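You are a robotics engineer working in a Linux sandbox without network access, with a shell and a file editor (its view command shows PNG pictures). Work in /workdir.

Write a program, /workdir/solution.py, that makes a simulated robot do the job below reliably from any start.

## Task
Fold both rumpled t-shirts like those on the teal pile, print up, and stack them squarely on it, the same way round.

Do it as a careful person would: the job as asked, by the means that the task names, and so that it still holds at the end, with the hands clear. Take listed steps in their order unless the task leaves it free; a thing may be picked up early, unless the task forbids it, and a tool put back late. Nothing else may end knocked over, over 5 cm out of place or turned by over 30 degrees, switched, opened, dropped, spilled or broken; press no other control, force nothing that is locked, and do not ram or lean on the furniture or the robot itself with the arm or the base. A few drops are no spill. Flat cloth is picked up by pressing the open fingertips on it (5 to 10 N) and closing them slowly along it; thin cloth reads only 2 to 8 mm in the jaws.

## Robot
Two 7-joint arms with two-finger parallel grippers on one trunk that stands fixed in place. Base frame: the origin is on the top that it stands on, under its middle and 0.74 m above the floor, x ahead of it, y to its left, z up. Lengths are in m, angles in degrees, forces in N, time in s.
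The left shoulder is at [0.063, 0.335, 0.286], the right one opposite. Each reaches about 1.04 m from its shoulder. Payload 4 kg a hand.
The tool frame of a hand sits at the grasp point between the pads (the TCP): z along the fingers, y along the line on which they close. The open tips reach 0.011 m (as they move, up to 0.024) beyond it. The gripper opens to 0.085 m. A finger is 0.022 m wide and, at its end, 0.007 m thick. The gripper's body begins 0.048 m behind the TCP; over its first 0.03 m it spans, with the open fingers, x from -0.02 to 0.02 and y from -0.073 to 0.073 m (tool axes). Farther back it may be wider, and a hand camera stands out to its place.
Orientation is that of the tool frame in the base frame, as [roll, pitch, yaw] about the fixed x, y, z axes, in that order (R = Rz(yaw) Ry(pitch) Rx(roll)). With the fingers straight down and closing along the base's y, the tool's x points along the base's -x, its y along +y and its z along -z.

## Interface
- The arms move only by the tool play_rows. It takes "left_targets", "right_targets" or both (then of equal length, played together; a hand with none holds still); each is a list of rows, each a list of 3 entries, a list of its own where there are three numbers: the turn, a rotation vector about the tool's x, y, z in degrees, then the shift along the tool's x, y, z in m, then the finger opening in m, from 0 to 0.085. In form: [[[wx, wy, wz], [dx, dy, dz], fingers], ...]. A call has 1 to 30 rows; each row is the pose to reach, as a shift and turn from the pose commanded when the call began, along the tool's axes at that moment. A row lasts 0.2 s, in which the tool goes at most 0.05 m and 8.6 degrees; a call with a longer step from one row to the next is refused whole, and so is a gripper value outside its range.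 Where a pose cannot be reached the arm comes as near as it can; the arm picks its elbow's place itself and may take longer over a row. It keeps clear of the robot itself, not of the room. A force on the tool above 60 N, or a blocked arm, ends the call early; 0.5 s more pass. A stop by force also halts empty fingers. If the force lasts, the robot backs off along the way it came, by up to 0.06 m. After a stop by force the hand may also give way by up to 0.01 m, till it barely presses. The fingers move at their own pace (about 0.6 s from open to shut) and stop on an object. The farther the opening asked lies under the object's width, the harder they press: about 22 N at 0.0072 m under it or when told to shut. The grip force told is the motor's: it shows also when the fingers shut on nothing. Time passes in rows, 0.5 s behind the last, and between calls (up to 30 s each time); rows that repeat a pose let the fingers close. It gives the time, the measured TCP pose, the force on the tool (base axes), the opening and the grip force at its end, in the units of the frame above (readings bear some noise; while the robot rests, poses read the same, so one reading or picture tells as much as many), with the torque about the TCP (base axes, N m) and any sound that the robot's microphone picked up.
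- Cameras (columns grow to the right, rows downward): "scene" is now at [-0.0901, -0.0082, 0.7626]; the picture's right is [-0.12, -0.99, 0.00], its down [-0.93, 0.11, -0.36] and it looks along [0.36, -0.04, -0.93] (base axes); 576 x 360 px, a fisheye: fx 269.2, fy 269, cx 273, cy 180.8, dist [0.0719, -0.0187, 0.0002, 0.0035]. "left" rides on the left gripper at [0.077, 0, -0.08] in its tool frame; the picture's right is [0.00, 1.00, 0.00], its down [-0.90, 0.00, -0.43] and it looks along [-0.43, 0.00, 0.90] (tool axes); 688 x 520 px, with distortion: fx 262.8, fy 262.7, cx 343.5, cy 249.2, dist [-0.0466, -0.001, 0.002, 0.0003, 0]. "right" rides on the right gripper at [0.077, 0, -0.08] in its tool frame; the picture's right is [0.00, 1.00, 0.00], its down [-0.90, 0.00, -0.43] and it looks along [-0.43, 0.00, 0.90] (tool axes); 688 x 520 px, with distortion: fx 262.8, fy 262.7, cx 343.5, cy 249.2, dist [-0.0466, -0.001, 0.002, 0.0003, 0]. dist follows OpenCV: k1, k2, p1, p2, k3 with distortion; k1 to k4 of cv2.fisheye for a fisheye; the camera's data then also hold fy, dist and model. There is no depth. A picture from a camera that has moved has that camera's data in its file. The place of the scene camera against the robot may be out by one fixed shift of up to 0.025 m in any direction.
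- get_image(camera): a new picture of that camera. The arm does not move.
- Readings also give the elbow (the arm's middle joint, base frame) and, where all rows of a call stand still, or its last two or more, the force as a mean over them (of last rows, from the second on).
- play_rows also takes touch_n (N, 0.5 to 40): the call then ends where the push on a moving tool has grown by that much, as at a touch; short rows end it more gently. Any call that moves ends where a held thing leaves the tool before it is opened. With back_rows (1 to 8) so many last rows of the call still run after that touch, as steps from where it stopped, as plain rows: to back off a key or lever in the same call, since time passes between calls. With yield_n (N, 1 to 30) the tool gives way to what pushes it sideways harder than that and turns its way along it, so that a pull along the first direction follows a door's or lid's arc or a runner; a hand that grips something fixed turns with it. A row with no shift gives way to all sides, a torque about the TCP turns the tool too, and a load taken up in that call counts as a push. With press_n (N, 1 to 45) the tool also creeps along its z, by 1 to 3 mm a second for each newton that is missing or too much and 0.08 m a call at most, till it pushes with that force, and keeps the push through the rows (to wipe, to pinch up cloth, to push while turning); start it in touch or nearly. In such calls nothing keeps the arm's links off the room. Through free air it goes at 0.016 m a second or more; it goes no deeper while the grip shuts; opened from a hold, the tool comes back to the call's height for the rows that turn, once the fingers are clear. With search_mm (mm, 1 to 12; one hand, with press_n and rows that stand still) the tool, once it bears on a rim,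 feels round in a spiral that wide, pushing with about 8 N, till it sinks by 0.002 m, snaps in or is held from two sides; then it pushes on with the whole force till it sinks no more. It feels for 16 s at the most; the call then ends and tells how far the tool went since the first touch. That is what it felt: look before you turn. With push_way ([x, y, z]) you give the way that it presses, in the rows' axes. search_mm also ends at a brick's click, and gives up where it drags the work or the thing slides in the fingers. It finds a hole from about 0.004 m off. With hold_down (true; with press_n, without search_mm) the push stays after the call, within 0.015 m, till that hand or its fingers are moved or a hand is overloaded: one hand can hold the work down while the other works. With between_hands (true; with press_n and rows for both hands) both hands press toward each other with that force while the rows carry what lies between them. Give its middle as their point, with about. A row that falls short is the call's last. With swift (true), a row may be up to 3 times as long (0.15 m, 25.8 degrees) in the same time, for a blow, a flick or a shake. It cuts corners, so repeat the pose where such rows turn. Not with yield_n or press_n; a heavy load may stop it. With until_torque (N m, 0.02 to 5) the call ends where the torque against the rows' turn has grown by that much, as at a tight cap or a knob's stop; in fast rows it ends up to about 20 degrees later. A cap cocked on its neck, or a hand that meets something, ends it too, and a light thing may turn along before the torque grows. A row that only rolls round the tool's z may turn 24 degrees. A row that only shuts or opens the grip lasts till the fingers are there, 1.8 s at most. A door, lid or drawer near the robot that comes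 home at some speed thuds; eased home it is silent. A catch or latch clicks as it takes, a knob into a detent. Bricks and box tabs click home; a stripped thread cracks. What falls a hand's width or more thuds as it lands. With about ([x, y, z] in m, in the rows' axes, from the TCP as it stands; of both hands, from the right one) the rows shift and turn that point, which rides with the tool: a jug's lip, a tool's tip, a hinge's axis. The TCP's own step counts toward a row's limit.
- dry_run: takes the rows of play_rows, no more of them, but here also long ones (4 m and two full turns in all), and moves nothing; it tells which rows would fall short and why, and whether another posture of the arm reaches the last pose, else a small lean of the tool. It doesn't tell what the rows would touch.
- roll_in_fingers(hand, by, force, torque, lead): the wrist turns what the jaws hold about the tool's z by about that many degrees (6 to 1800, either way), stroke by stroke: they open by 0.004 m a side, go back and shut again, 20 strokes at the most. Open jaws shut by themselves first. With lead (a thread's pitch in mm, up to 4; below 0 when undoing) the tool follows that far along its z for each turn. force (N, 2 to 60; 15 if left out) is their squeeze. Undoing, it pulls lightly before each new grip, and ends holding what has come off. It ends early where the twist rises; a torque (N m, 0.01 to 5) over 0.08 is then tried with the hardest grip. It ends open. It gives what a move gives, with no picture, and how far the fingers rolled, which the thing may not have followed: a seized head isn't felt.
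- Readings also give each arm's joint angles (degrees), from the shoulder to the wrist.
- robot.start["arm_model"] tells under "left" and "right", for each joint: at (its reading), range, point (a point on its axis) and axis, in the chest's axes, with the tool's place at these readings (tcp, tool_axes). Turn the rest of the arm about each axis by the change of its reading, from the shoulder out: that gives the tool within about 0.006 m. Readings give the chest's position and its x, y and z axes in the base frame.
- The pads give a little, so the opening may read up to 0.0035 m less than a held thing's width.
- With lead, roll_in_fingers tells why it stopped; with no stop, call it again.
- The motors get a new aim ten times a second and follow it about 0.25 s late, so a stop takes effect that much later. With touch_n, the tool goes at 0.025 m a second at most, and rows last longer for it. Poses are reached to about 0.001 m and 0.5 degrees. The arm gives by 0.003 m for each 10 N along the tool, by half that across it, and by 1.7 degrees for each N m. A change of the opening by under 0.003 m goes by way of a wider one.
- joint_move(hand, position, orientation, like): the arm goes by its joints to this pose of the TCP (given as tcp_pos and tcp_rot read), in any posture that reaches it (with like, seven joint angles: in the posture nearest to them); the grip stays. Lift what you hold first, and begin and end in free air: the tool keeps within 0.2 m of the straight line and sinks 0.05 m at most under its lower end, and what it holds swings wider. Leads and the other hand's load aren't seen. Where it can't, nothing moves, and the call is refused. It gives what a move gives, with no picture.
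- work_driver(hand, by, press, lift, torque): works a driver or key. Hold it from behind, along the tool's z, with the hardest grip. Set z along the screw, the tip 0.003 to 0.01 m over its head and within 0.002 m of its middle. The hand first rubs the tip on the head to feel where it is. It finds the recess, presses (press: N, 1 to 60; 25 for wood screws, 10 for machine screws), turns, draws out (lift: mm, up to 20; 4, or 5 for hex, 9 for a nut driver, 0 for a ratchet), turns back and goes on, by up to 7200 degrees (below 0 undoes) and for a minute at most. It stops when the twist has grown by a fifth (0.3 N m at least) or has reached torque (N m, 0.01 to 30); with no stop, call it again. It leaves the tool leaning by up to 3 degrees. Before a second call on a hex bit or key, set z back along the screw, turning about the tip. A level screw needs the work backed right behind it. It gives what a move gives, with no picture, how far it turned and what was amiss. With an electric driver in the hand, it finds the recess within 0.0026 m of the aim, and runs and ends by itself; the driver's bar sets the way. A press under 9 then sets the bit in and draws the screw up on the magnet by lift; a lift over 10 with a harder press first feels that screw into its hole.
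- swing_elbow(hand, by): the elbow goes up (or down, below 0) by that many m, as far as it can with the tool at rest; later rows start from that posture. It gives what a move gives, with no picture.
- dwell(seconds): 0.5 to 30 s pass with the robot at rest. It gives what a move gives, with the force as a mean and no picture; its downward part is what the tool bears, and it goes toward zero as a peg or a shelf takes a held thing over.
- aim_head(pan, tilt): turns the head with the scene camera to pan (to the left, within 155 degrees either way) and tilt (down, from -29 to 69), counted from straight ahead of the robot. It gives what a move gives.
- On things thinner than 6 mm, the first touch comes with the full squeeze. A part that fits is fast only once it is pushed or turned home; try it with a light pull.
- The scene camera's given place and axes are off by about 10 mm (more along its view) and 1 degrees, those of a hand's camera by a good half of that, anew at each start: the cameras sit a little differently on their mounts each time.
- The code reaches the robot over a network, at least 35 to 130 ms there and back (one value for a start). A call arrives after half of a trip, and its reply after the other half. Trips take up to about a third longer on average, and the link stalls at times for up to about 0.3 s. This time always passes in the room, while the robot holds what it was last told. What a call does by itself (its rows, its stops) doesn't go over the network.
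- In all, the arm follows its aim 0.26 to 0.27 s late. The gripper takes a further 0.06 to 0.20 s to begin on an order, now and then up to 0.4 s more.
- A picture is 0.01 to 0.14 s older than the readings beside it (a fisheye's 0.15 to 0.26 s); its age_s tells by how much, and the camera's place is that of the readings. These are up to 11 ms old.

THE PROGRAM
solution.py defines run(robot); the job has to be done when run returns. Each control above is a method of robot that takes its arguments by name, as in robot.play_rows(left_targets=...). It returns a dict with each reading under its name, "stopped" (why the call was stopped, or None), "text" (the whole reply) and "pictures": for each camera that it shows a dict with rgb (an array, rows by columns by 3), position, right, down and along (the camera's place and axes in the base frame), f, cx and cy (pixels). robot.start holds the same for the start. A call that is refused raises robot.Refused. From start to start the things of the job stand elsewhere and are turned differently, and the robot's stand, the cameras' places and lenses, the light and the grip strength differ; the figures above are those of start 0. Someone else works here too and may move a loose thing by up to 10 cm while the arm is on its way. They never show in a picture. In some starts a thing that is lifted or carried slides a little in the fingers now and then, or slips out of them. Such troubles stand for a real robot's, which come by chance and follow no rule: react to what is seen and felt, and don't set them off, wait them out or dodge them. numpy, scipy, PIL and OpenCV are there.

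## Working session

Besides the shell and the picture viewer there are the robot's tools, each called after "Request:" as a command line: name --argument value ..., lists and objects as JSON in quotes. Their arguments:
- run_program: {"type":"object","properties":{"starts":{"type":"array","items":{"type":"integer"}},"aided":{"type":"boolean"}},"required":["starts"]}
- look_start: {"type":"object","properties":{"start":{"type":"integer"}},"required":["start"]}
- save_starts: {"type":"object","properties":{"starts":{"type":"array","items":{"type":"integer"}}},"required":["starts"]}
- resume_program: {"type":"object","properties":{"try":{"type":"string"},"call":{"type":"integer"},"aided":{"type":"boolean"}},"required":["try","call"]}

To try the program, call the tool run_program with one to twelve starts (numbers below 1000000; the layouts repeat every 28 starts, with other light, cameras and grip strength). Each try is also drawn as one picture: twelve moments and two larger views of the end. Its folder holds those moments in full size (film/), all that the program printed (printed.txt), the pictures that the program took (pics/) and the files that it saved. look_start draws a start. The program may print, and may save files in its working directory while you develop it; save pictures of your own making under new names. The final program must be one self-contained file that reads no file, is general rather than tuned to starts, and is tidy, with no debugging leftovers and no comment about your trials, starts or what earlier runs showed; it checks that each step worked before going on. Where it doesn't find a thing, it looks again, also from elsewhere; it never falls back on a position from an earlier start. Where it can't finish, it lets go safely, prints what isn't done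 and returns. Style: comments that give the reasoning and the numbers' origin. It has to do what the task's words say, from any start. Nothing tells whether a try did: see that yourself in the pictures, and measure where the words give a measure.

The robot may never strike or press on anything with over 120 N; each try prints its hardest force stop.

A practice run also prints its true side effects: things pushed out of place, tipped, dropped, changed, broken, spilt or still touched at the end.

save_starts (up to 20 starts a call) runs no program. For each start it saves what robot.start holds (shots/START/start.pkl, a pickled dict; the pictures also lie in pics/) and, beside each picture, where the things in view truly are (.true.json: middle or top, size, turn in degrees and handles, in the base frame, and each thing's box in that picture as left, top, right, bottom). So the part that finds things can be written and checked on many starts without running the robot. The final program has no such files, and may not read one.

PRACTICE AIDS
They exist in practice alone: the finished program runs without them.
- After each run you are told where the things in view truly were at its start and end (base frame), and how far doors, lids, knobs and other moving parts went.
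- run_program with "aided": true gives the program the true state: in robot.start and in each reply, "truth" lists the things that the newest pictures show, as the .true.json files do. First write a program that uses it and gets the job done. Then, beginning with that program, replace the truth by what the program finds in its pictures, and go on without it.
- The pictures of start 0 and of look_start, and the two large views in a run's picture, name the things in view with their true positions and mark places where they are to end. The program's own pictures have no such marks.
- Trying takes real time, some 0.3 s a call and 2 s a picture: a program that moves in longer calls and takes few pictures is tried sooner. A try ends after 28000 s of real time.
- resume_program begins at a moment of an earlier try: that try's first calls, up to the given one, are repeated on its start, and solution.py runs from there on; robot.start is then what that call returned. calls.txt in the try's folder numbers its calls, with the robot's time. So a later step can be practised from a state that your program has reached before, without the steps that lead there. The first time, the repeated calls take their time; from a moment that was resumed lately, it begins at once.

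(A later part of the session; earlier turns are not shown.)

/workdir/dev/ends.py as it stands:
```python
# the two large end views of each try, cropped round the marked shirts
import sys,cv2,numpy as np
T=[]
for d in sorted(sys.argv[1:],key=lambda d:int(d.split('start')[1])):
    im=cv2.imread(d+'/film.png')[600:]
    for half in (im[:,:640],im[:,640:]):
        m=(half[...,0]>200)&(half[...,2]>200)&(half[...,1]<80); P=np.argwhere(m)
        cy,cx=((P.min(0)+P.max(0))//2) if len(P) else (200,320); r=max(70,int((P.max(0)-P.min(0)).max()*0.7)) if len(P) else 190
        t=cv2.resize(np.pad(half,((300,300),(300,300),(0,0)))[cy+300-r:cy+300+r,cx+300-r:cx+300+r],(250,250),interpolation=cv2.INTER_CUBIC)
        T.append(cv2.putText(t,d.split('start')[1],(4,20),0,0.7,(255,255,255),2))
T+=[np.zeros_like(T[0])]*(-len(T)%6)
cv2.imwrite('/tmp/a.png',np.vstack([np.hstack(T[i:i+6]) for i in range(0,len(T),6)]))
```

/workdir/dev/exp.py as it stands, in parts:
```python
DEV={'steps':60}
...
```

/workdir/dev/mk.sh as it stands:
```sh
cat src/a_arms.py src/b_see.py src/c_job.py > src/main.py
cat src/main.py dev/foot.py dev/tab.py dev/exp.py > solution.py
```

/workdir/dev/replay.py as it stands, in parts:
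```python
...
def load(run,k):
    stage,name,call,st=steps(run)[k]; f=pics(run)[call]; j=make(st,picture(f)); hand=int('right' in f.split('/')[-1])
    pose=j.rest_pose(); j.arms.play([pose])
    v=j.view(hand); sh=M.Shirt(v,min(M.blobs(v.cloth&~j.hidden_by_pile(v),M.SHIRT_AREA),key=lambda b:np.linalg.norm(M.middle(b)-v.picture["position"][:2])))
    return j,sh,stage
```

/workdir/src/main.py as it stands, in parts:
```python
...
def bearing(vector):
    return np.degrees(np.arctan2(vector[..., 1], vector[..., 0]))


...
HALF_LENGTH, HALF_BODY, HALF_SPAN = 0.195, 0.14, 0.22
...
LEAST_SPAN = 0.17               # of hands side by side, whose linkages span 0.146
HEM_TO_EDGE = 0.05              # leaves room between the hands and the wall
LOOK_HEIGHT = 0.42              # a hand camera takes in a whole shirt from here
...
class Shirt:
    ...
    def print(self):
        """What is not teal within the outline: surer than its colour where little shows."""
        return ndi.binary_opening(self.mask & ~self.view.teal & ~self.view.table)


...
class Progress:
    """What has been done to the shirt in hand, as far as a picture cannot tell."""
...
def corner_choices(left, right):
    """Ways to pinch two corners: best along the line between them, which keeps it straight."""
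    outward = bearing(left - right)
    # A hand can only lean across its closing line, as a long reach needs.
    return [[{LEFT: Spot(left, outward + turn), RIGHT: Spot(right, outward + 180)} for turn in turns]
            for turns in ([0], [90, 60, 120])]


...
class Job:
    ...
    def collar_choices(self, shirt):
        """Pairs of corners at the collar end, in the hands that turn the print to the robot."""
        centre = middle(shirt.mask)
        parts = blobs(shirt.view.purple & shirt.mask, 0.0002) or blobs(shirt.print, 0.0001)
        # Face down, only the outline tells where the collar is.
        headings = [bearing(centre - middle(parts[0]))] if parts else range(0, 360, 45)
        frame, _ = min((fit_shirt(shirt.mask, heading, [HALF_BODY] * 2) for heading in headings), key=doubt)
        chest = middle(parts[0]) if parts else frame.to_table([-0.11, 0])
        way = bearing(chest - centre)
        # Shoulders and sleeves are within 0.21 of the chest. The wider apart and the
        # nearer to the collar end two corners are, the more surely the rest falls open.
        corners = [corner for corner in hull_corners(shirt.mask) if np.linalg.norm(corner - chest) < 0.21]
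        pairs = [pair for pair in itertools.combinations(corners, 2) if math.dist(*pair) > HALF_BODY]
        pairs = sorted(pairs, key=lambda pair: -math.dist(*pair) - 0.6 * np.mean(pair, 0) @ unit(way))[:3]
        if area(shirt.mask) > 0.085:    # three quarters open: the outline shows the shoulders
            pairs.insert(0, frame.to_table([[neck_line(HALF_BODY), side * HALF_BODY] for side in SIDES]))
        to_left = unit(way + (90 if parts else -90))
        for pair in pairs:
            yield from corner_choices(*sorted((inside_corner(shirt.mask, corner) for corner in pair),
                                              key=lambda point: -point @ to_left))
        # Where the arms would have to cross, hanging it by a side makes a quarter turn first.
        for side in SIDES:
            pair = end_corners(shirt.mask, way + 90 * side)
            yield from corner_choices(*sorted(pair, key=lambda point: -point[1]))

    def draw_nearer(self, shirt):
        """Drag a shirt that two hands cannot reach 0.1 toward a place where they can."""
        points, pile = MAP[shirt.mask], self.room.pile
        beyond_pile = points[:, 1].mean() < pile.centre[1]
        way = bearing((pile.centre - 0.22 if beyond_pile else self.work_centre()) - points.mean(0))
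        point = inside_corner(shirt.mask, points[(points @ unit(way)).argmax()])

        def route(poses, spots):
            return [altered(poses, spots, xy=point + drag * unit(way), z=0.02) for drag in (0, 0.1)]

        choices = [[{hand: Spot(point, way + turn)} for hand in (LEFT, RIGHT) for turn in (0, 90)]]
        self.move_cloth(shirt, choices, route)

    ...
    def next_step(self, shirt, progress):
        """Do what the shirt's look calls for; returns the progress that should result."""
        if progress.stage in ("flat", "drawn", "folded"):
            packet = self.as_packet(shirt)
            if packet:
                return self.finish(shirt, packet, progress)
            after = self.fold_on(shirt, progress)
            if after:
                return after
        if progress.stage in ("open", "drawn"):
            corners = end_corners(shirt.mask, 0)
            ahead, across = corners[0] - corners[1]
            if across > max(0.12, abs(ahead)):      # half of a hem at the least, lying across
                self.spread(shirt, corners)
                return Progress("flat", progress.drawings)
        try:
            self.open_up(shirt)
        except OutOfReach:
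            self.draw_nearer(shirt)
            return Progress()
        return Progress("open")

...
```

View /tmp/a.png

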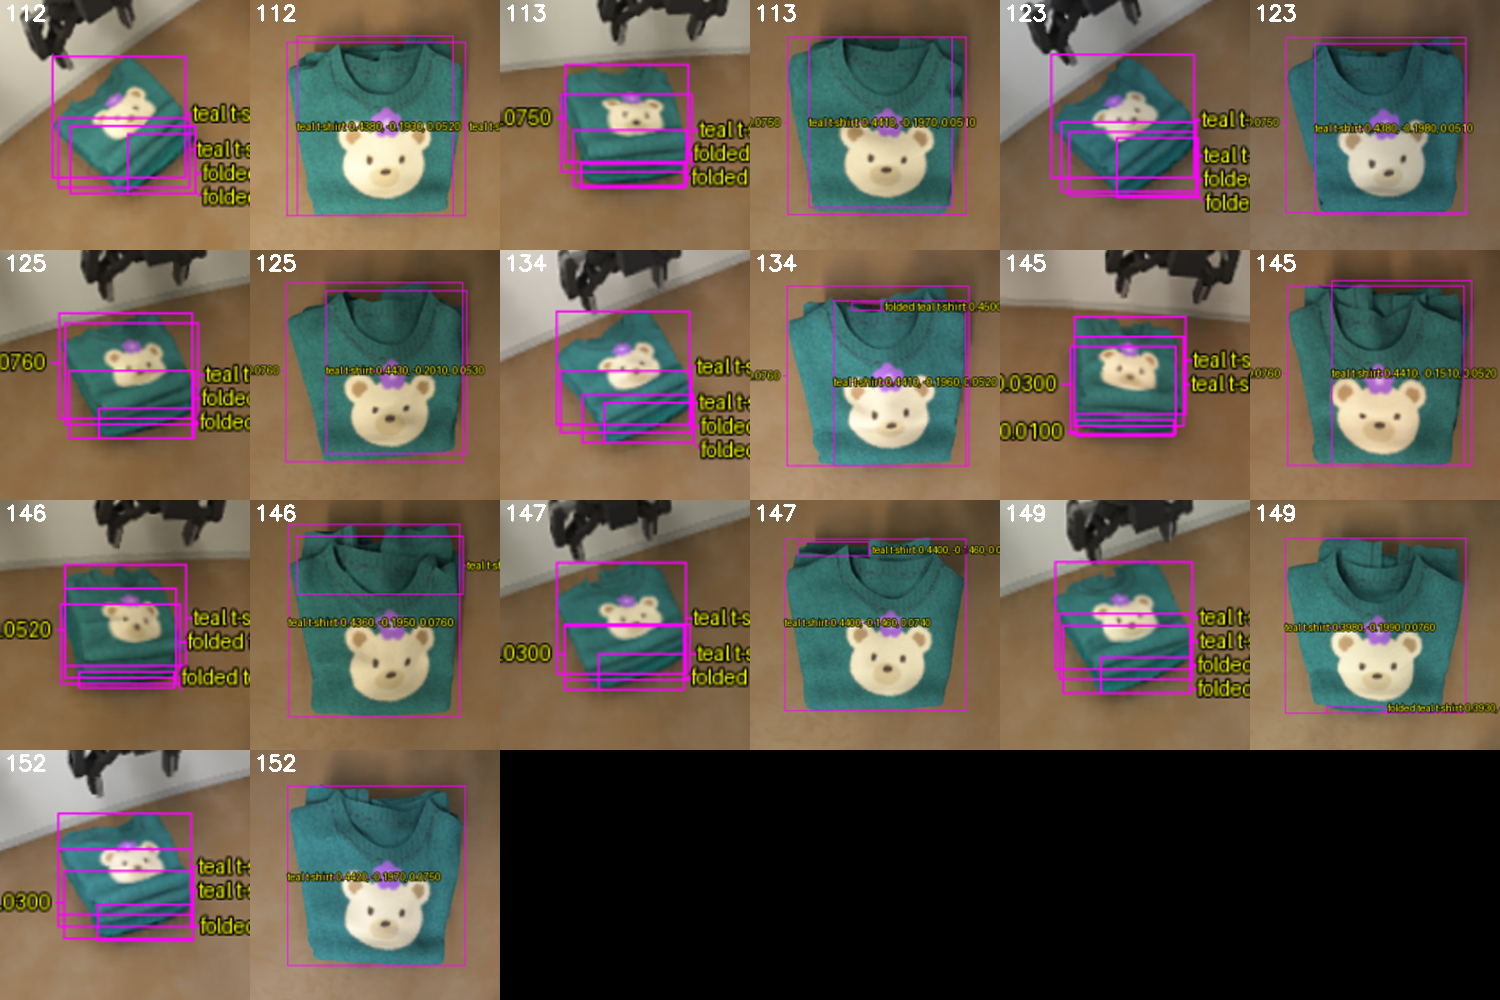

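```bash
cd /workdir; grep -B5 -A3 "AT SETBACK" runs/034_start112/log.txt | sed 's/real=[0-9]* //; s/STATE.*//' | cut -c1-300; grep -B3 -A1 "AT SETBACK" runs/034_start8/log.txt | sed 's/real=[0-9]* //; s/STATE.*//' | cut -c1-300; d=runs/034_start112; W=215 H=235 python3 dev/sheet.py /tmp/a.png 7 "$d/v0[3-9]*" "$d/v1*" "$d/v2[0-4]*"; L=""; for d in runs/034_start*; do L="$L $(ls $d/v*_pile.png | sed -n 3p)"; done; for d in runs/033_start*; do L="$L $(ls $d/v*_pile.png | sed -n 3p)"; done; W=185 H=200 python3 dev/sheet.py /tmp/b.png 8 $L
```

```text
SPAN 0.141
 #102 t=213.2  |l19 [0.555 0.161 0.03] F[1.0 -17.8 1.0] w=2.8 g=22 j[65 57 55 125 51 -30 -92] |r19 [0.562 0.012 0.036] F[-1.4 17.4 -0.5] w=4.6 g=22 j[43 50 7 86 7 33 -44]
 #103 t=215.7  |l4 [0.555 0.152 0.031] F[0.5 -0.3 -0.5] w=35.1 g=0 j[64 57 54 125 50 -31 -90] |r4 [0.56 0.021 0.038] F[0.4 -0.2 -0.5] w=35.8 g=0 j[43 49 7 86 7 33 -44]
     !! left hand out of reach, approached as far as the arm can: row 1 (row 1: the arm can't take that pose from this posture; short by 0.0 m and 3.0 degrees)
     !! right hand out of reach, approached as far as the arm can: row 1 (row 1: the arm can't take that pose from this posture; short by 0.0 m and 3.0 degrees)
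AT SETBACK t: 215.7
left_tcp_pos: [0.5551, 0.1515, 0.0306]
left_tcp_rot: [178.9, -34.9, -1.1]
left_wrist_force: [0.5, -0.3, -0.5]
PINCH rumpled [[0.32, -0.044, 90.0, 45.0, 0.0], [0.32, -0.044, 90.0, -35.0, 0.0]] w [4.0, 3.2]
 #89 t=172.2  |l29 [0.36 0.028 0.203] F[-0.3 -0.8 -0.1] w=0.0 g=26 j[44 11 3 120 -12 29 22] |r29 [0.371 -0.051 0.208] F[0.1 -0.6 0.5] w=3.2 g=33 j[32 22 8 103 -27 62 -64]
     !! stopped in row 13 (left hand): the held thing left the tool; the commanded pose is now the measured one
AT SETBACK t: 172.2
left_tcp_pos: [0.36, 0.0282, 0.2029]
```

View /tmp/a.png

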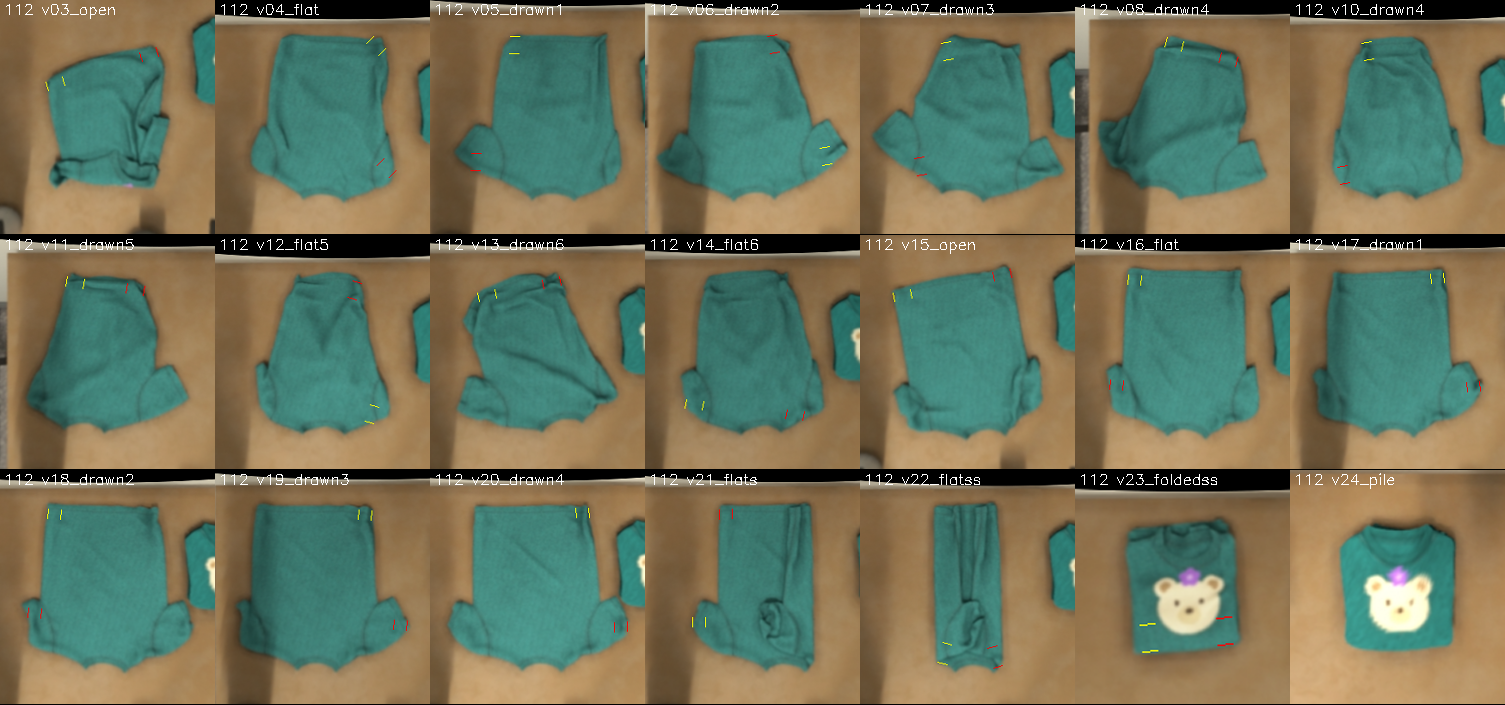

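View /tmp/b.png

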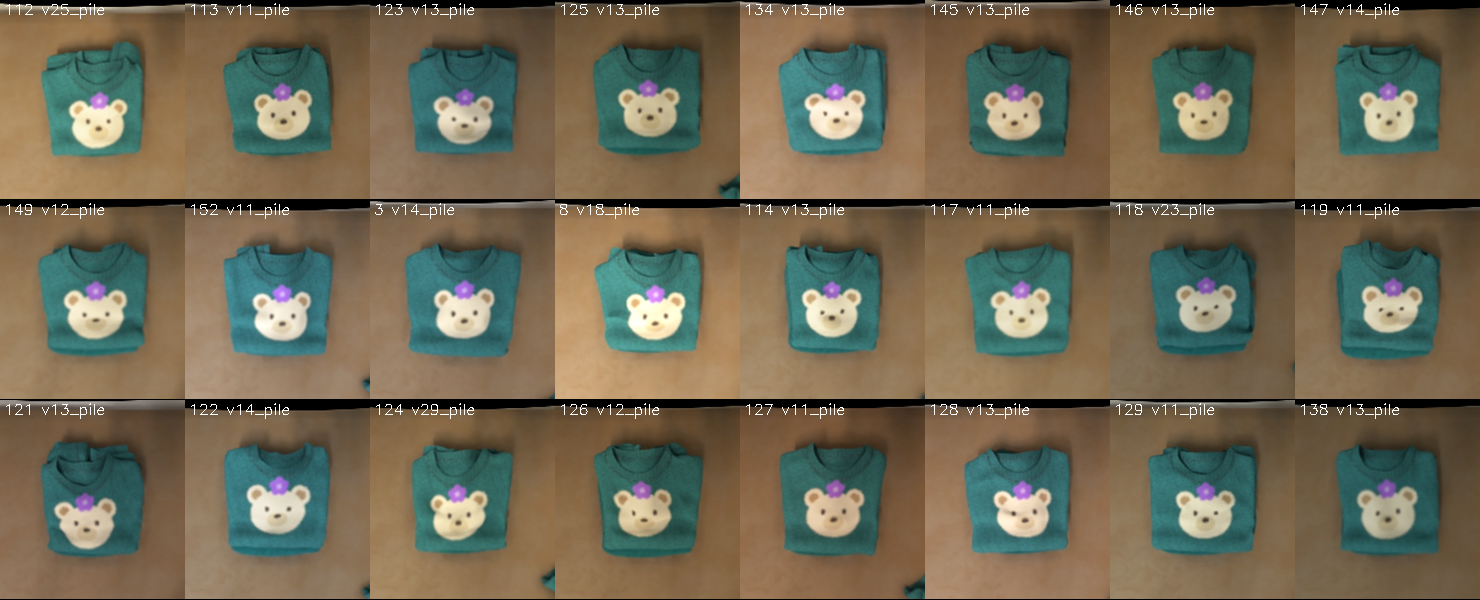

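```bash
cd /workdir; cp -r src /tmp/src_034; python3 - <<'E'
def sub(p,*pairs):
    s=open(p).read()
    for a,b in pairs:
        assert s.count(a)==1,a
        s=s.replace(a,b)
    open(p,'w').write(s)
sub('src/c_job.py',
('''HEM_TO_EDGE = 0.05 ''','''LEAST_EDGE = 0.15               # a shorter one is pulled with over 10 N at that span
HEM_TO_EDGE = 0.05 '''),
('''    outward = bearing(left - right)
''','''    if math.dist(left, right) < LEAST_EDGE:
        return []
    outward = bearing(left - right)
'''),
('''if math.dist(*pair) > HALF_BODY]''','''if math.dist(*pair) > LEAST_EDGE]'''),
('''if across > max(0.12, abs(ahead)):      # half of a hem at the least, lying across''','''if across > max(LEAST_EDGE, abs(ahead)):        # over half of a hem, lying across'''))
E
sh dev/mk.sh; cp src/main.py solution.py; timeout 500 python3 dev/mock.py "range(28)" | awk '{print $1,$2,NF,/FAIL/?$0:""}' | tr '\n' ';'; awk 'length>110' solution.py; grep -n "print(\|open(\|import " solution.py; sed -n 240,352p solution.py
```

```text
0 t=325 26 ;1 t=323 26 ;2 t=324 26 ;3 t=322 26 ;4 t=320 27 ;5 t=321 26 ;6 t=325 26 ;7 t=321 27 ;8 t=321 26 ;9 t=324 26 ;10 t=329 26 ;11 t=322 26 ;12 t=325 26 ;13 t=324 26 ;14 t=323 26 ;15 t=325 26 ;16 t=323 26 ;17 t=323 26 ;18 t=326 26 ;19 t=323 26 ;20 t=322 26 ;21 t=324 26 ;22 t=322 26 ;23 t=322 26 ;24 t=330 26 ;25 t=325 26 ;26 t=320 26 ;27 t=323 26 ;8:import contextlib
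9:import itertools
10:import math
11:from dataclasses import dataclass, replace
13:import cv2
14:import numpy as np
15:from scipy import ndimage as ndi
16:from scipy.optimize import least_squares
17:from scipy.spatial.distance import cdist
18:from scipy.spatial.transform import Rotation
632:    def print(self):
1268:    def draw_open(self, shirt, frame, doubled, drawings):
1302:        if not progress.sides_in and self.draw_open(shirt, frame, doubled, progress.drawings):
1357:                    print("Setback: the shirt stayed on a finger.")
1361:                print(f"Setback: {setback}.")
1396:        print(f"Not done: {fault}.")
    def play(self, stations, hands=(LEFT, RIGHT), shift=ROW_SHIFT, **options):
        """Go straight through the stations, without planning."""
        path = subdivide([self.pose, *stations], shift)[1:]
        for first in range(0, len(path), 30):
            part, targets = path[first:first + 30], {}
            for hand in hands:
                start, axes = tool_axes(self.pose[hand]), tool_axes(part[:, hand])
                turns = Rotation.from_matrix(start.T @ axes).as_rotvec(degrees=True)
                shifts = (part[:, hand, :YAW] - TIP * axes[..., 2]
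                          - self.pose[hand, :YAW] + TIP * start[:, 2]) @ start
                gaps = part[:, hand, GAP].clip(0, 0.085)
                targets[HANDS[hand] + "_targets"] = [
                    list(row) for row in zip(turns.tolist(), shifts.tolist(), gaps.tolist())]
            self.reply = self.robot.play_rows(**targets, **options)
            stopped, missed = self.reply["stopped"], 0
            for hand in hands:
                goal = part[-1, hand]
                now = self.measured(hand, part[:, hand, YAW].mean(), goal[GAP])
                # Poses are reached to 0.001 and half a degree, so a degree counts as 0.002.
                error = np.abs(now - goal)
                miss = max(np.linalg.norm(error[:YAW]), 0.002 * error[YAW:GAP].max())
                self.pose[hand] = now if stopped or options or miss > 0.003 else goal
                missed = max(missed, miss)
            if stopped and "left the tool" in stopped:
                raise CutShort("the cloth slipped out of a hand")
            if stopped and "touch_n" in options:
                return
            if stopped:
                raise Setback(stopped)
            if missed > 0.025 and not options:
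                raise CutShort("an arm fell short of its goal")

    def follow(self, stations):
        """Go through the stations with whatever lean they need."""
        plan = plan_leans([self.pose, *stations], self.room)
        if not plan.fits:
            raise Setback("the path is out of reach")
        self.play(plan.path[1:])

    def way_to(self, goal):
        """A plan for empty hands: both at once, else one by one, else by a detour."""
        first = altered(self.pose, z=np.maximum(self.pose[:, Z], TRAVEL_HEIGHT))
        last = altered(goal, z=np.maximum(goal[:, Z], TRAVEL_HEIGHT))
        apart = altered(last, xy=[[0.38, 0.25], [0.38, -0.25]], z=0.2, yaw=180, roll=0)
        ways = [[]]
        for lead, other in ((LEFT, RIGHT), (RIGHT, LEFT)):
            halfway, aside = first.copy(), apart.copy()
            halfway[lead], aside[lead] = last[lead], last[lead]
            ways += [[halfway], [aside]]
        plans = []
        for way in ways + [[apart]]:
            stations = [self.pose, first, *way, last, goal]
            moves = [now for before, now in zip(stations, stations[1:]) if (now != before).any()]
            plans.append(plan_leans([self.pose, *moves], self.room, keep_last=True))
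            plans[-1].path[-1] = goal
            if plans[-1].fits:
                break
        return min(plans, key=lambda plan: plan.excess)

    def travel(self, goal, retries=2):
        """Take empty hands to the goal, unless they are there."""
        apart = np.abs(goal - self.pose).max(0)
        if apart[:YAW].max() < 0.004 and apart[YAW:GAP].max() < 2 and apart[GAP] < 0.01:
            return
        plan = self.way_to(goal)
        if plan.excess > 0.02:      # rather use up the margins than be stuck
            raise Setback("there is no clear way for the hands")
        try:
            self.play(plan.path[1:])
        except CutShort:
            if not retries:
                raise
            self.travel(goal, retries - 1)

    def wrist(self, hand):
        return self.pose[hand, :YAW] - (TIP + WRIST) * tool_axes(self.pose[hand])[:, 2]

    def raise_elbows(self):
        """Swing sunken elbows up again, which the hands can bear with cloth in them.

        A hand that passes close in front of its shoulder leaves the elbow leaning back,
        from where it would go on toward the head.
        """
        for hand, name in enumerate(HANDS):
            sunk = elbow_for(hand, self.wrist(hand))[Z] - self.reply[name + "_elbow"][Z]
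            if sunk > 0.02:     # about 0.07 beside the place that the plans allow for
                with contextlib.suppress(self.robot.Refused):
                    self.reply = self.robot.swing_elbow(hand=name, by=0.1)     # all the way

    def square_up(self):
        """Bring each arm back into an upright plane, with the hand staying where it is.

        The elbow drifts sideways from move to move, until joint 1 runs into its stop.
        Joint 3 tells how far: at 10 it is 0.025 nearer to the other arm than planned.
        """
        for hand, name in enumerate(HANDS):
            joints = self.reply[name + "_joint angles"]
            if -25 < joints[2] < 10:
                continue
            wrist = self.wrist(hand)
            reach = wrist - SHOULDERS[hand]
            elbow = elbow_for(hand, wrist)
            upper, fore = (np.degrees(np.arctan2(link[:2] @ unit(bearing(reach)), link[2]))
                           for link in (elbow - SHOULDERS[hand], wrist - elbow))
            like = [-SIDES[hand] * bearing(reach), upper, 0, fore - upper, 0, 180 - fore,
                    SIDES[hand] * (180 + bearing(reach) - self.pose[hand, YAW])]
            try:
                self.reply = self.robot.joint_move(hand=name, position=self.reply[name + "_tcp_pos"],
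                                                   orientation=self.reply[name + "_tcp_rot"],
                                                   like=[float(angle) for angle in like])
            except self.robot.Refused:
                continue
            self.pose[hand] = self.measured(hand, self.pose[hand, YAW], self.pose[hand, GAP])
```

```bash
cd /workdir; cat dev/replay.py
```

```text
"""Offline: load the picture + STATE of a STEP of a run and give Job/Shirt objects with a kinematic mock robot."""
import sys,re,glob,json,cv2,numpy as np,pickle
sys.path[:0]=['dev','src']
import main as M, mock
from scipy.spatial.transform import Rotation as R
def pics(run):
    fs=sorted(f for f in glob.glob(f'runs/{run}/pics/*.png') if not f.split('/')[-1].startswith('000'))
    calls=[int(l.split()[0]) for l in open(f'runs/{run}/calls.txt') if 'get_image' in l]
    return dict(zip(calls,fs)) if len(calls)==len(fs) else (print('mismatch',len(calls),len(fs)),dict(zip(calls,fs)))[1]
def picture(f):
    p={k:(np.array(v) if isinstance(v,list) else v) for k,v in json.load(open(f[:-4]+'.json')).items()}; p['rgb']=cv2.imread(f)[:,:,::-1].copy(); return p
def steps(run):
    return [(m[1],m[2],int(m[3]),eval(m[4])) for m in (re.match(r'STEP (.*) (v\S+) call=(\d+).*STATE=(.*)',l) for l in open(f'runs/{run}/log.txt')) if m]
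class Kin(mock.Mock):
    def __init__(s):
        s.start=pickle.load(open('shots/0/start.pkl','rb')); s.t=0
        s.p={h:np.array(s.start[h+'_tcp_pos']) for h in M.HANDS}; s.R={h:R.from_euler('xyz',s.start[h+'_tcp_rot'],degrees=True) for h in M.HANDS}; s.g={h:.085 for h in M.HANDS}
    def get_image(s,camera): return dict(s.reply(),pictures={camera:s.pic})
    def joint_move(s,**k): return s.reply()
def make(st,pic):
    r=Kin(); r.pic=pic; j=M.Job(r)
    j.mounts=np.array(st[0]); j.room.far_edge,j.room.pile_top=st[1:3]; j.room.pile=M.Frame(np.array(st[3][:2]),*st[3][2:]); j.top=M.Frame(np.array(st[4][:2]),*st[4][2:]); j.stacked=st[5]
    return j
def load(run,k):
    stage,name,call,st=steps(run)[k]; f=pics(run)[call]; j=make(st,picture(f)); hand=int('right' in f.split('/')[-1])
    pose=j.rest_pose(); j.arms.play([pose])
    v=j.view(hand); sh=M.Shirt(v,min(M.blobs(v.cloth&~j.hidden_by_pile(v),M.SHIRT_AREA),key=lambda b:np.linalg.norm(M.middle(b)-v.picture["position"][:2])))
    return j,sh,stage
```

```bash
cd /workdir; cat > /tmp/t2.py <<'E'
import sys,glob,re,numpy as np
sys.path[:0]=['dev','src']
import replay, main as M
from multiprocessing import Pool
def one(run):
    out=[]; L=open(f'runs/{run}/log.txt').read()
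    prog=[eval(m,{'Progress':M.Progress,'np':np}) for m in re.findall(r'^PROGRESS (.*)$',L,re.M)]
    for k in range(len(prog)):
        res=[]
        for pr in (M.Progress(),prog[k]):
            j,sh,stage=replay.load(run,k); j.check_unmoved=lambda *a:None; j.track_pile=lambda:None
            try: res.append(j.next_step(sh,pr))
            except M.Setback as e: res.append(M.Progress(repr(e)))
        want=prog[k+1] if k+1<len(prog) else None
        if res[0].stage!='open': out.append(f'{k}:{stage} forced->{res[0].stage}')
        if res[1]!=want and res[1].stage!='stacked': out.append(f'{k}:{stage}->{res[1].stage} (was {want and want.stage})')
    return run,len(prog),out
if __name__=='__main__':
    runs=[d.split('/')[1] for d in sorted(glob.glob('runs/03[34]_start*'))]
    with Pool(4) as p:
        for r in p.imap(one,runs): print(*r,flush=True)
E
OMP_NUM_THREADS=1 timeout 560 python3 /tmp/t2.py; cmp solution.py src/main.py && echo final-in-place
```

```text
033_start114 18 []
033_start117 23 ['10:open->open (was flat)']
033_start118 26 ['7:flats->flat (was flat)', '10:flat->drawn (was flat)']
033_start119 18 []
033_start121 18 []
033_start122 19 []
033_start124 30 ['7:flats->flat (was flat)', '10:flat->drawn (was open)', '11:open->flat (was rumpled)', '12:rumpled->open (was rumpled)']
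033_start126 19 []
033_start127 16 []
033_start128 18 []
033_start129 18 []
033_start138 18 []
034_start112 29 ['6:drawn4->open (was drawn)', '8:drawn5->open (was flat)']
034_start113 16 []
034_start123 18 []
034_start125 18 []
034_start134 20 []
034_start145 18 []
034_start146 18 []
034_start147 21 []
034_start149 19 []
034_start152 16 []
034_start3 10 ['0:rumpled->open (was rumpled)']
034_start8 14 ['4:drawn2->flat (was rumpled)', '5:rumpled forced->rumpled', '12:flatss forced->rumpled']
final-in-place
```

```bash
cd /workdir; sed -i 's/if beyond_pile else self.work_centre()) - points.mean(0))/if beyond_pile else self.work_centre() + ASIDE) - points.mean(0))/' src/c_job.py; sh dev/mk.sh; cp src/main.py solution.py; grep -n "beyond_pile else" solution.py; awk 'length>110' solution.py; sed -i "s/runs\/03\[34\]_start\*/runs\/034_start8/" /tmp/t2.py; python3 /tmp/t2.py; python3 dev/mock.py "[1]" | cut -c1-150; cp -r src /tmp/src_035; grep -c "_log\|DEV" solution.py
```

```text
1089:        way = bearing((pile.centre - 0.22 if beyond_pile else self.work_centre() + ASIDE) - points.mean(0))
034_start8 14 ['4:drawn2->flat (was rumpled)', '5:rumpled forced->rumpled', '12:flatss forced->rumpled']
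1 t=323 survey 22s e=[-0.3 -0.4] top=0.038 edge=0.630 0.186x0.174 h=1.7 open:16s/0.2 flat:17s/0.2 air1:10s/0.4 air-1:9s/0.4 side:11s/0.4 side:11s/0.3 
0
```

Request:
run_program --starts '[115,116,120,130,131,132,133,135,136,137,139,175]'

```text
start 115: the program ran to its end; ended at 459 s after 253 calls; force stops 0; side effects: none; picture: runs/035_start115/film.png
truly, at the start (base frame, m): teal t-shirt middle [0.197, 0.192, 0.009]; teal t-shirt middle [0.186, -0.525, 0.009]; folded teal t-shirt middle [0.443, -0.196, 0.03], turned -89.0 degrees; folded teal t-shirt middle [0.45, -0.202, 0.01], turned -91.0 degrees
truly, at the end (base frame, m): teal t-shirt middle [0.447, -0.199, 0.052]; teal t-shirt middle [0.439, -0.2, 0.076]; folded teal t-shirt middle [0.443, -0.196, 0.03], turned -89.0 degrees; folded teal t-shirt middle [0.45, -0.202, 0.01], turned -91.0 degrees

start 116: the program ran to its end; ended at 449 s after 241 calls; force stops 0; side effects: none; picture: runs/035_start116/film.png
truly, at the start (base frame, m): teal t-shirt middle [0.214, 0.194, 0.009]; teal t-shirt middle [0.212, -0.519, 0.009]; folded teal t-shirt middle [0.443, -0.196, 0.03], turned -89.0 degrees; folded teal t-shirt middle [0.45, -0.202, 0.01], turned -91.0 degrees
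truly, at the end (base frame, m): teal t-shirt middle [0.437, -0.195, 0.053]; teal t-shirt middle [0.44, -0.197, 0.078]; folded teal t-shirt middle [0.443, -0.196, 0.03], turned -89.0 degrees; folded teal t-shirt middle [0.45, -0.202, 0.01], turned -91.0 degrees

start 120: the program ran to its end; ended at 414 s after 219 calls; force stops 0; side effects: none; picture: runs/035_start120/film.png
truly, at the start (base frame, m): teal t-shirt middle [0.248, 0.141, 0.009]; teal t-shirt middle [0.207, -0.59, 0.009]; folded teal t-shirt middle [0.443, -0.196, 0.03], turned -89.0 degrees; folded teal t-shirt middle [0.45, -0.202, 0.01], turned -91.0 degrees
truly, at the end (base frame, m): teal t-shirt middle [0.439, -0.195, 0.053]; teal t-shirt middle [0.441, -0.197, 0.077]; folded teal t-shirt middle [0.443, -0.196, 0.03], turned -89.0 degrees; folded teal t-shirt middle [0.45, -0.202, 0.01], turned -91.0 degrees

start 130: the program ran to its end; ended at 487 s after 261 calls; force stops 0; side effects: none; picture: runs/035_start130/film.png
truly, at the start (base frame, m): teal t-shirt middle [0.247, 0.168, 0.009]; teal t-shirt middle [0.163, -0.587, 0.009]; folded teal t-shirt middle [0.443, -0.196, 0.03], turned -89.0 degrees; folded teal t-shirt middle [0.45, -0.202, 0.01], turned -91.0 degrees
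truly, at the end (base frame, m): teal t-shirt middle [0.445, -0.193, 0.052]; teal t-shirt middle [0.441, -0.2, 0.075]; folded teal t-shirt middle [0.443, -0.196, 0.03], turned -89.0 degrees; folded teal t-shirt middle [0.45, -0.202, 0.01], turned -91.0 degrees

start 131: the program ran to its end; ended at 503 s after 263 calls; force stops 0; side effects: none; picture: runs/035_start131/film.png
truly, at the start (base frame, m): teal t-shirt middle [0.193, 0.213, 0.009]; teal t-shirt middle [0.156, -0.511, 0.009]; folded teal t-shirt middle [0.443, -0.196, 0.03], turned -89.0 degrees; folded teal t-shirt middle [0.45, -0.202, 0.01], turned -91.0 degrees
truly, at the end (base frame, m): teal t-shirt middle [0.447, -0.197, 0.051]; teal t-shirt middle [0.441, -0.195, 0.075]; folded teal t-shirt middle [0.444, -0.196, 0.03], turned -89.0 degrees; folded teal t-shirt middle [0.451, -0.202, 0.01], turned -91.0 degrees

start 132: the program ran to its end; ended at 439 s after 238 calls; force stops 0; side effects: none; picture: runs/035_start132/film.png
truly, at the start (base frame, m): teal t-shirt middle [0.242, 0.206, 0.009]; teal t-shirt middle [0.217, -0.566, 0.009]; folded teal t-shirt middle [0.443, -0.196, 0.03], turned -89.0 degrees; folded teal t-shirt middle [0.45, -0.202, 0.01], turned -91.0 degrees
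truly, at the end (base frame, m): teal t-shirt middle [0.44, -0.196, 0.053]; teal t-shirt middle [0.442, -0.202, 0.077]; folded teal t-shirt middle [0.443, -0.196, 0.03], turned -89.0 degrees; folded teal t-shirt middle [0.45, -0.202, 0.01], turned -91.0 degrees

start 133: the program ran to its end; ended at 845 s after 427 calls; force stops 0; side effects: none; picture: runs/035_start133/film.png
truly, at the start (base frame, m): teal t-shirt middle [0.243, 0.21, 0.009]; teal t-shirt middle [0.161, -0.544, 0.009]; folded teal t-shirt middle [0.443, -0.196, 0.03], turned -89.0 degrees; folded teal t-shirt middle [0.45, -0.202, 0.01], turned -91.0 degrees
truly, at the end (base frame, m): teal t-shirt middle [0.439, -0.196, 0.052]; teal t-shirt middle [0.437, -0.193, 0.076]; folded teal t-shirt middle [0.443, -0.196, 0.03], turned -89.0 degrees; folded teal t-shirt middle [0.45, -0.202, 0.01], turned -91.0 degrees
Setback: stopped in row 10 (left hand): the arm was blocked (hand on the other arm); the commanded pose is now the measured one.
Setback: the shirt has moved.

start 135: the program ran to its end; ended at 413 s after 222 calls; force stops 0; side effects: none; picture: runs/035_start135/film.png
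truly, at the start (base frame, m): teal t-shirt middle [0.213, 0.174, 0.009]; teal t-shirt middle [0.219, -0.564, 0.009]; folded teal t-shirt middle [0.443, -0.196, 0.03], turned -89.0 degrees; folded teal t-shirt middle [0.45, -0.202, 0.01], turned -91.0 degrees
truly, at the end (base frame, m): teal t-shirt middle [0.443, -0.197, 0.051]; teal t-shirt middle [0.442, -0.198, 0.073]; folded teal t-shirt middle [0.443, -0.196, 0.03], turned -89.0 degrees; folded teal t-shirt middle [0.45, -0.202, 0.01], turned -91.0 degrees

start 136: the program ran to its end; ended at 472 s after 263 calls; force stops 0; side effects: none; picture: runs/035_start136/film.png
truly, at the start (base frame, m): teal t-shirt middle [0.187, 0.213, 0.009]; teal t-shirt middle [0.184, -0.611, 0.009]; folded teal t-shirt middle [0.443, -0.196, 0.03], turned -89.0 degrees; folded teal t-shirt middle [0.45, -0.202, 0.01], turned -91.0 degrees
truly, at the end (base frame, m): teal t-shirt middle [0.442, -0.197, 0.051]; teal t-shirt middle [0.442, -0.196, 0.074]; folded teal t-shirt middle [0.442, -0.196, 0.03], turned -89.0 degrees; folded teal t-shirt middle [0.449, -0.202, 0.01], turned -91.0 degrees

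start 137: the program ran to its end; ended at 467 s after 251 calls; force stops 0; side effects: none; picture: runs/035_start137/film.png
truly, at the start (base frame, m): teal t-shirt middle [0.252, 0.209, 0.009]; teal t-shirt middle [0.179, -0.592, 0.009]; folded teal t-shirt middle [0.443, -0.196, 0.03], turned -89.0 degrees; folded teal t-shirt middle [0.45, -0.202, 0.01], turned -91.0 degrees
truly, at the end (base frame, m): teal t-shirt middle [0.438, -0.197, 0.052]; teal t-shirt middle [0.441, -0.198, 0.074]; folded teal t-shirt middle [0.443, -0.196, 0.03], turned -89.0 degrees; folded teal t-shirt middle [0.45, -0.202, 0.01], turned -91.0 degrees

start 139: the program ran to its end; ended at 474 s after 262 calls; force stops 0; side effects: none; picture: runs/035_start139/film.png
truly, at the start (base frame, m): teal t-shirt middle [0.204, 0.193, 0.009]; teal t-shirt middle [0.224, -0.562, 0.009]; folded teal t-shirt middle [0.443, -0.196, 0.03], turned -89.0 degrees; folded teal t-shirt middle [0.45, -0.202, 0.01], turned -91.0 degrees
truly, at the end (base frame, m): teal t-shirt middle [0.442, -0.194, 0.052]; teal t-shirt middle [0.438, -0.197, 0.076]; folded teal t-shirt middle [0.443, -0.196, 0.03], turned -89.0 degrees; folded teal t-shirt middle [0.45, -0.202, 0.01], turned -91.0 degrees

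start 175: the program ran to its end; ended at 467 s after 265 calls; force stops 0; side effects: none; picture: runs/035_start175/film.png
truly, at the start (base frame, m): teal t-shirt middle [0.232, 0.163, 0.009]; teal t-shirt middle [0.197, -0.535, 0.009]; folded teal t-shirt middle [0.443, -0.146, 0.03], turned -89.0 degrees; folded teal t-shirt middle [0.45, -0.152, 0.01], turned -91.0 degrees
truly, at the end (base frame, m): teal t-shirt middle [0.438, -0.149, 0.054]; teal t-shirt middle [0.436, -0.147, 0.08]; folded teal t-shirt middle [0.443, -0.146, 0.03], turned -89.0 degrees; folded teal t-shirt middle [0.45, -0.152, 0.01], turned -91.0 degrees
```

```bash
cd /workdir; python3 dev/ends.py runs/035_start*; head runs/035_start*/printed.txt | grep -v '^$' | tr '\n' ' '
```

```text
==> runs/035_start115/printed.txt <== ==> runs/035_start116/printed.txt <== ==> runs/035_start120/printed.txt <== ==> runs/035_start130/printed.txt <== ==> runs/035_start131/printed.txt <== ==> runs/035_start132/printed.txt <== ==> runs/035_start133/printed.txt <== Setback: stopped in row 10 (left hand): the arm was blocked (hand on the other arm); the commanded pose is now the measured one. Setback: the shirt has moved. ==> runs/035_start135/printed.txt <== ==> runs/035_start136/printed.txt <== ==> runs/035_start137/printed.txt <== ==> runs/035_start139/printed.txt <== ==> runs/035_start175/printed.txt <== 
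```

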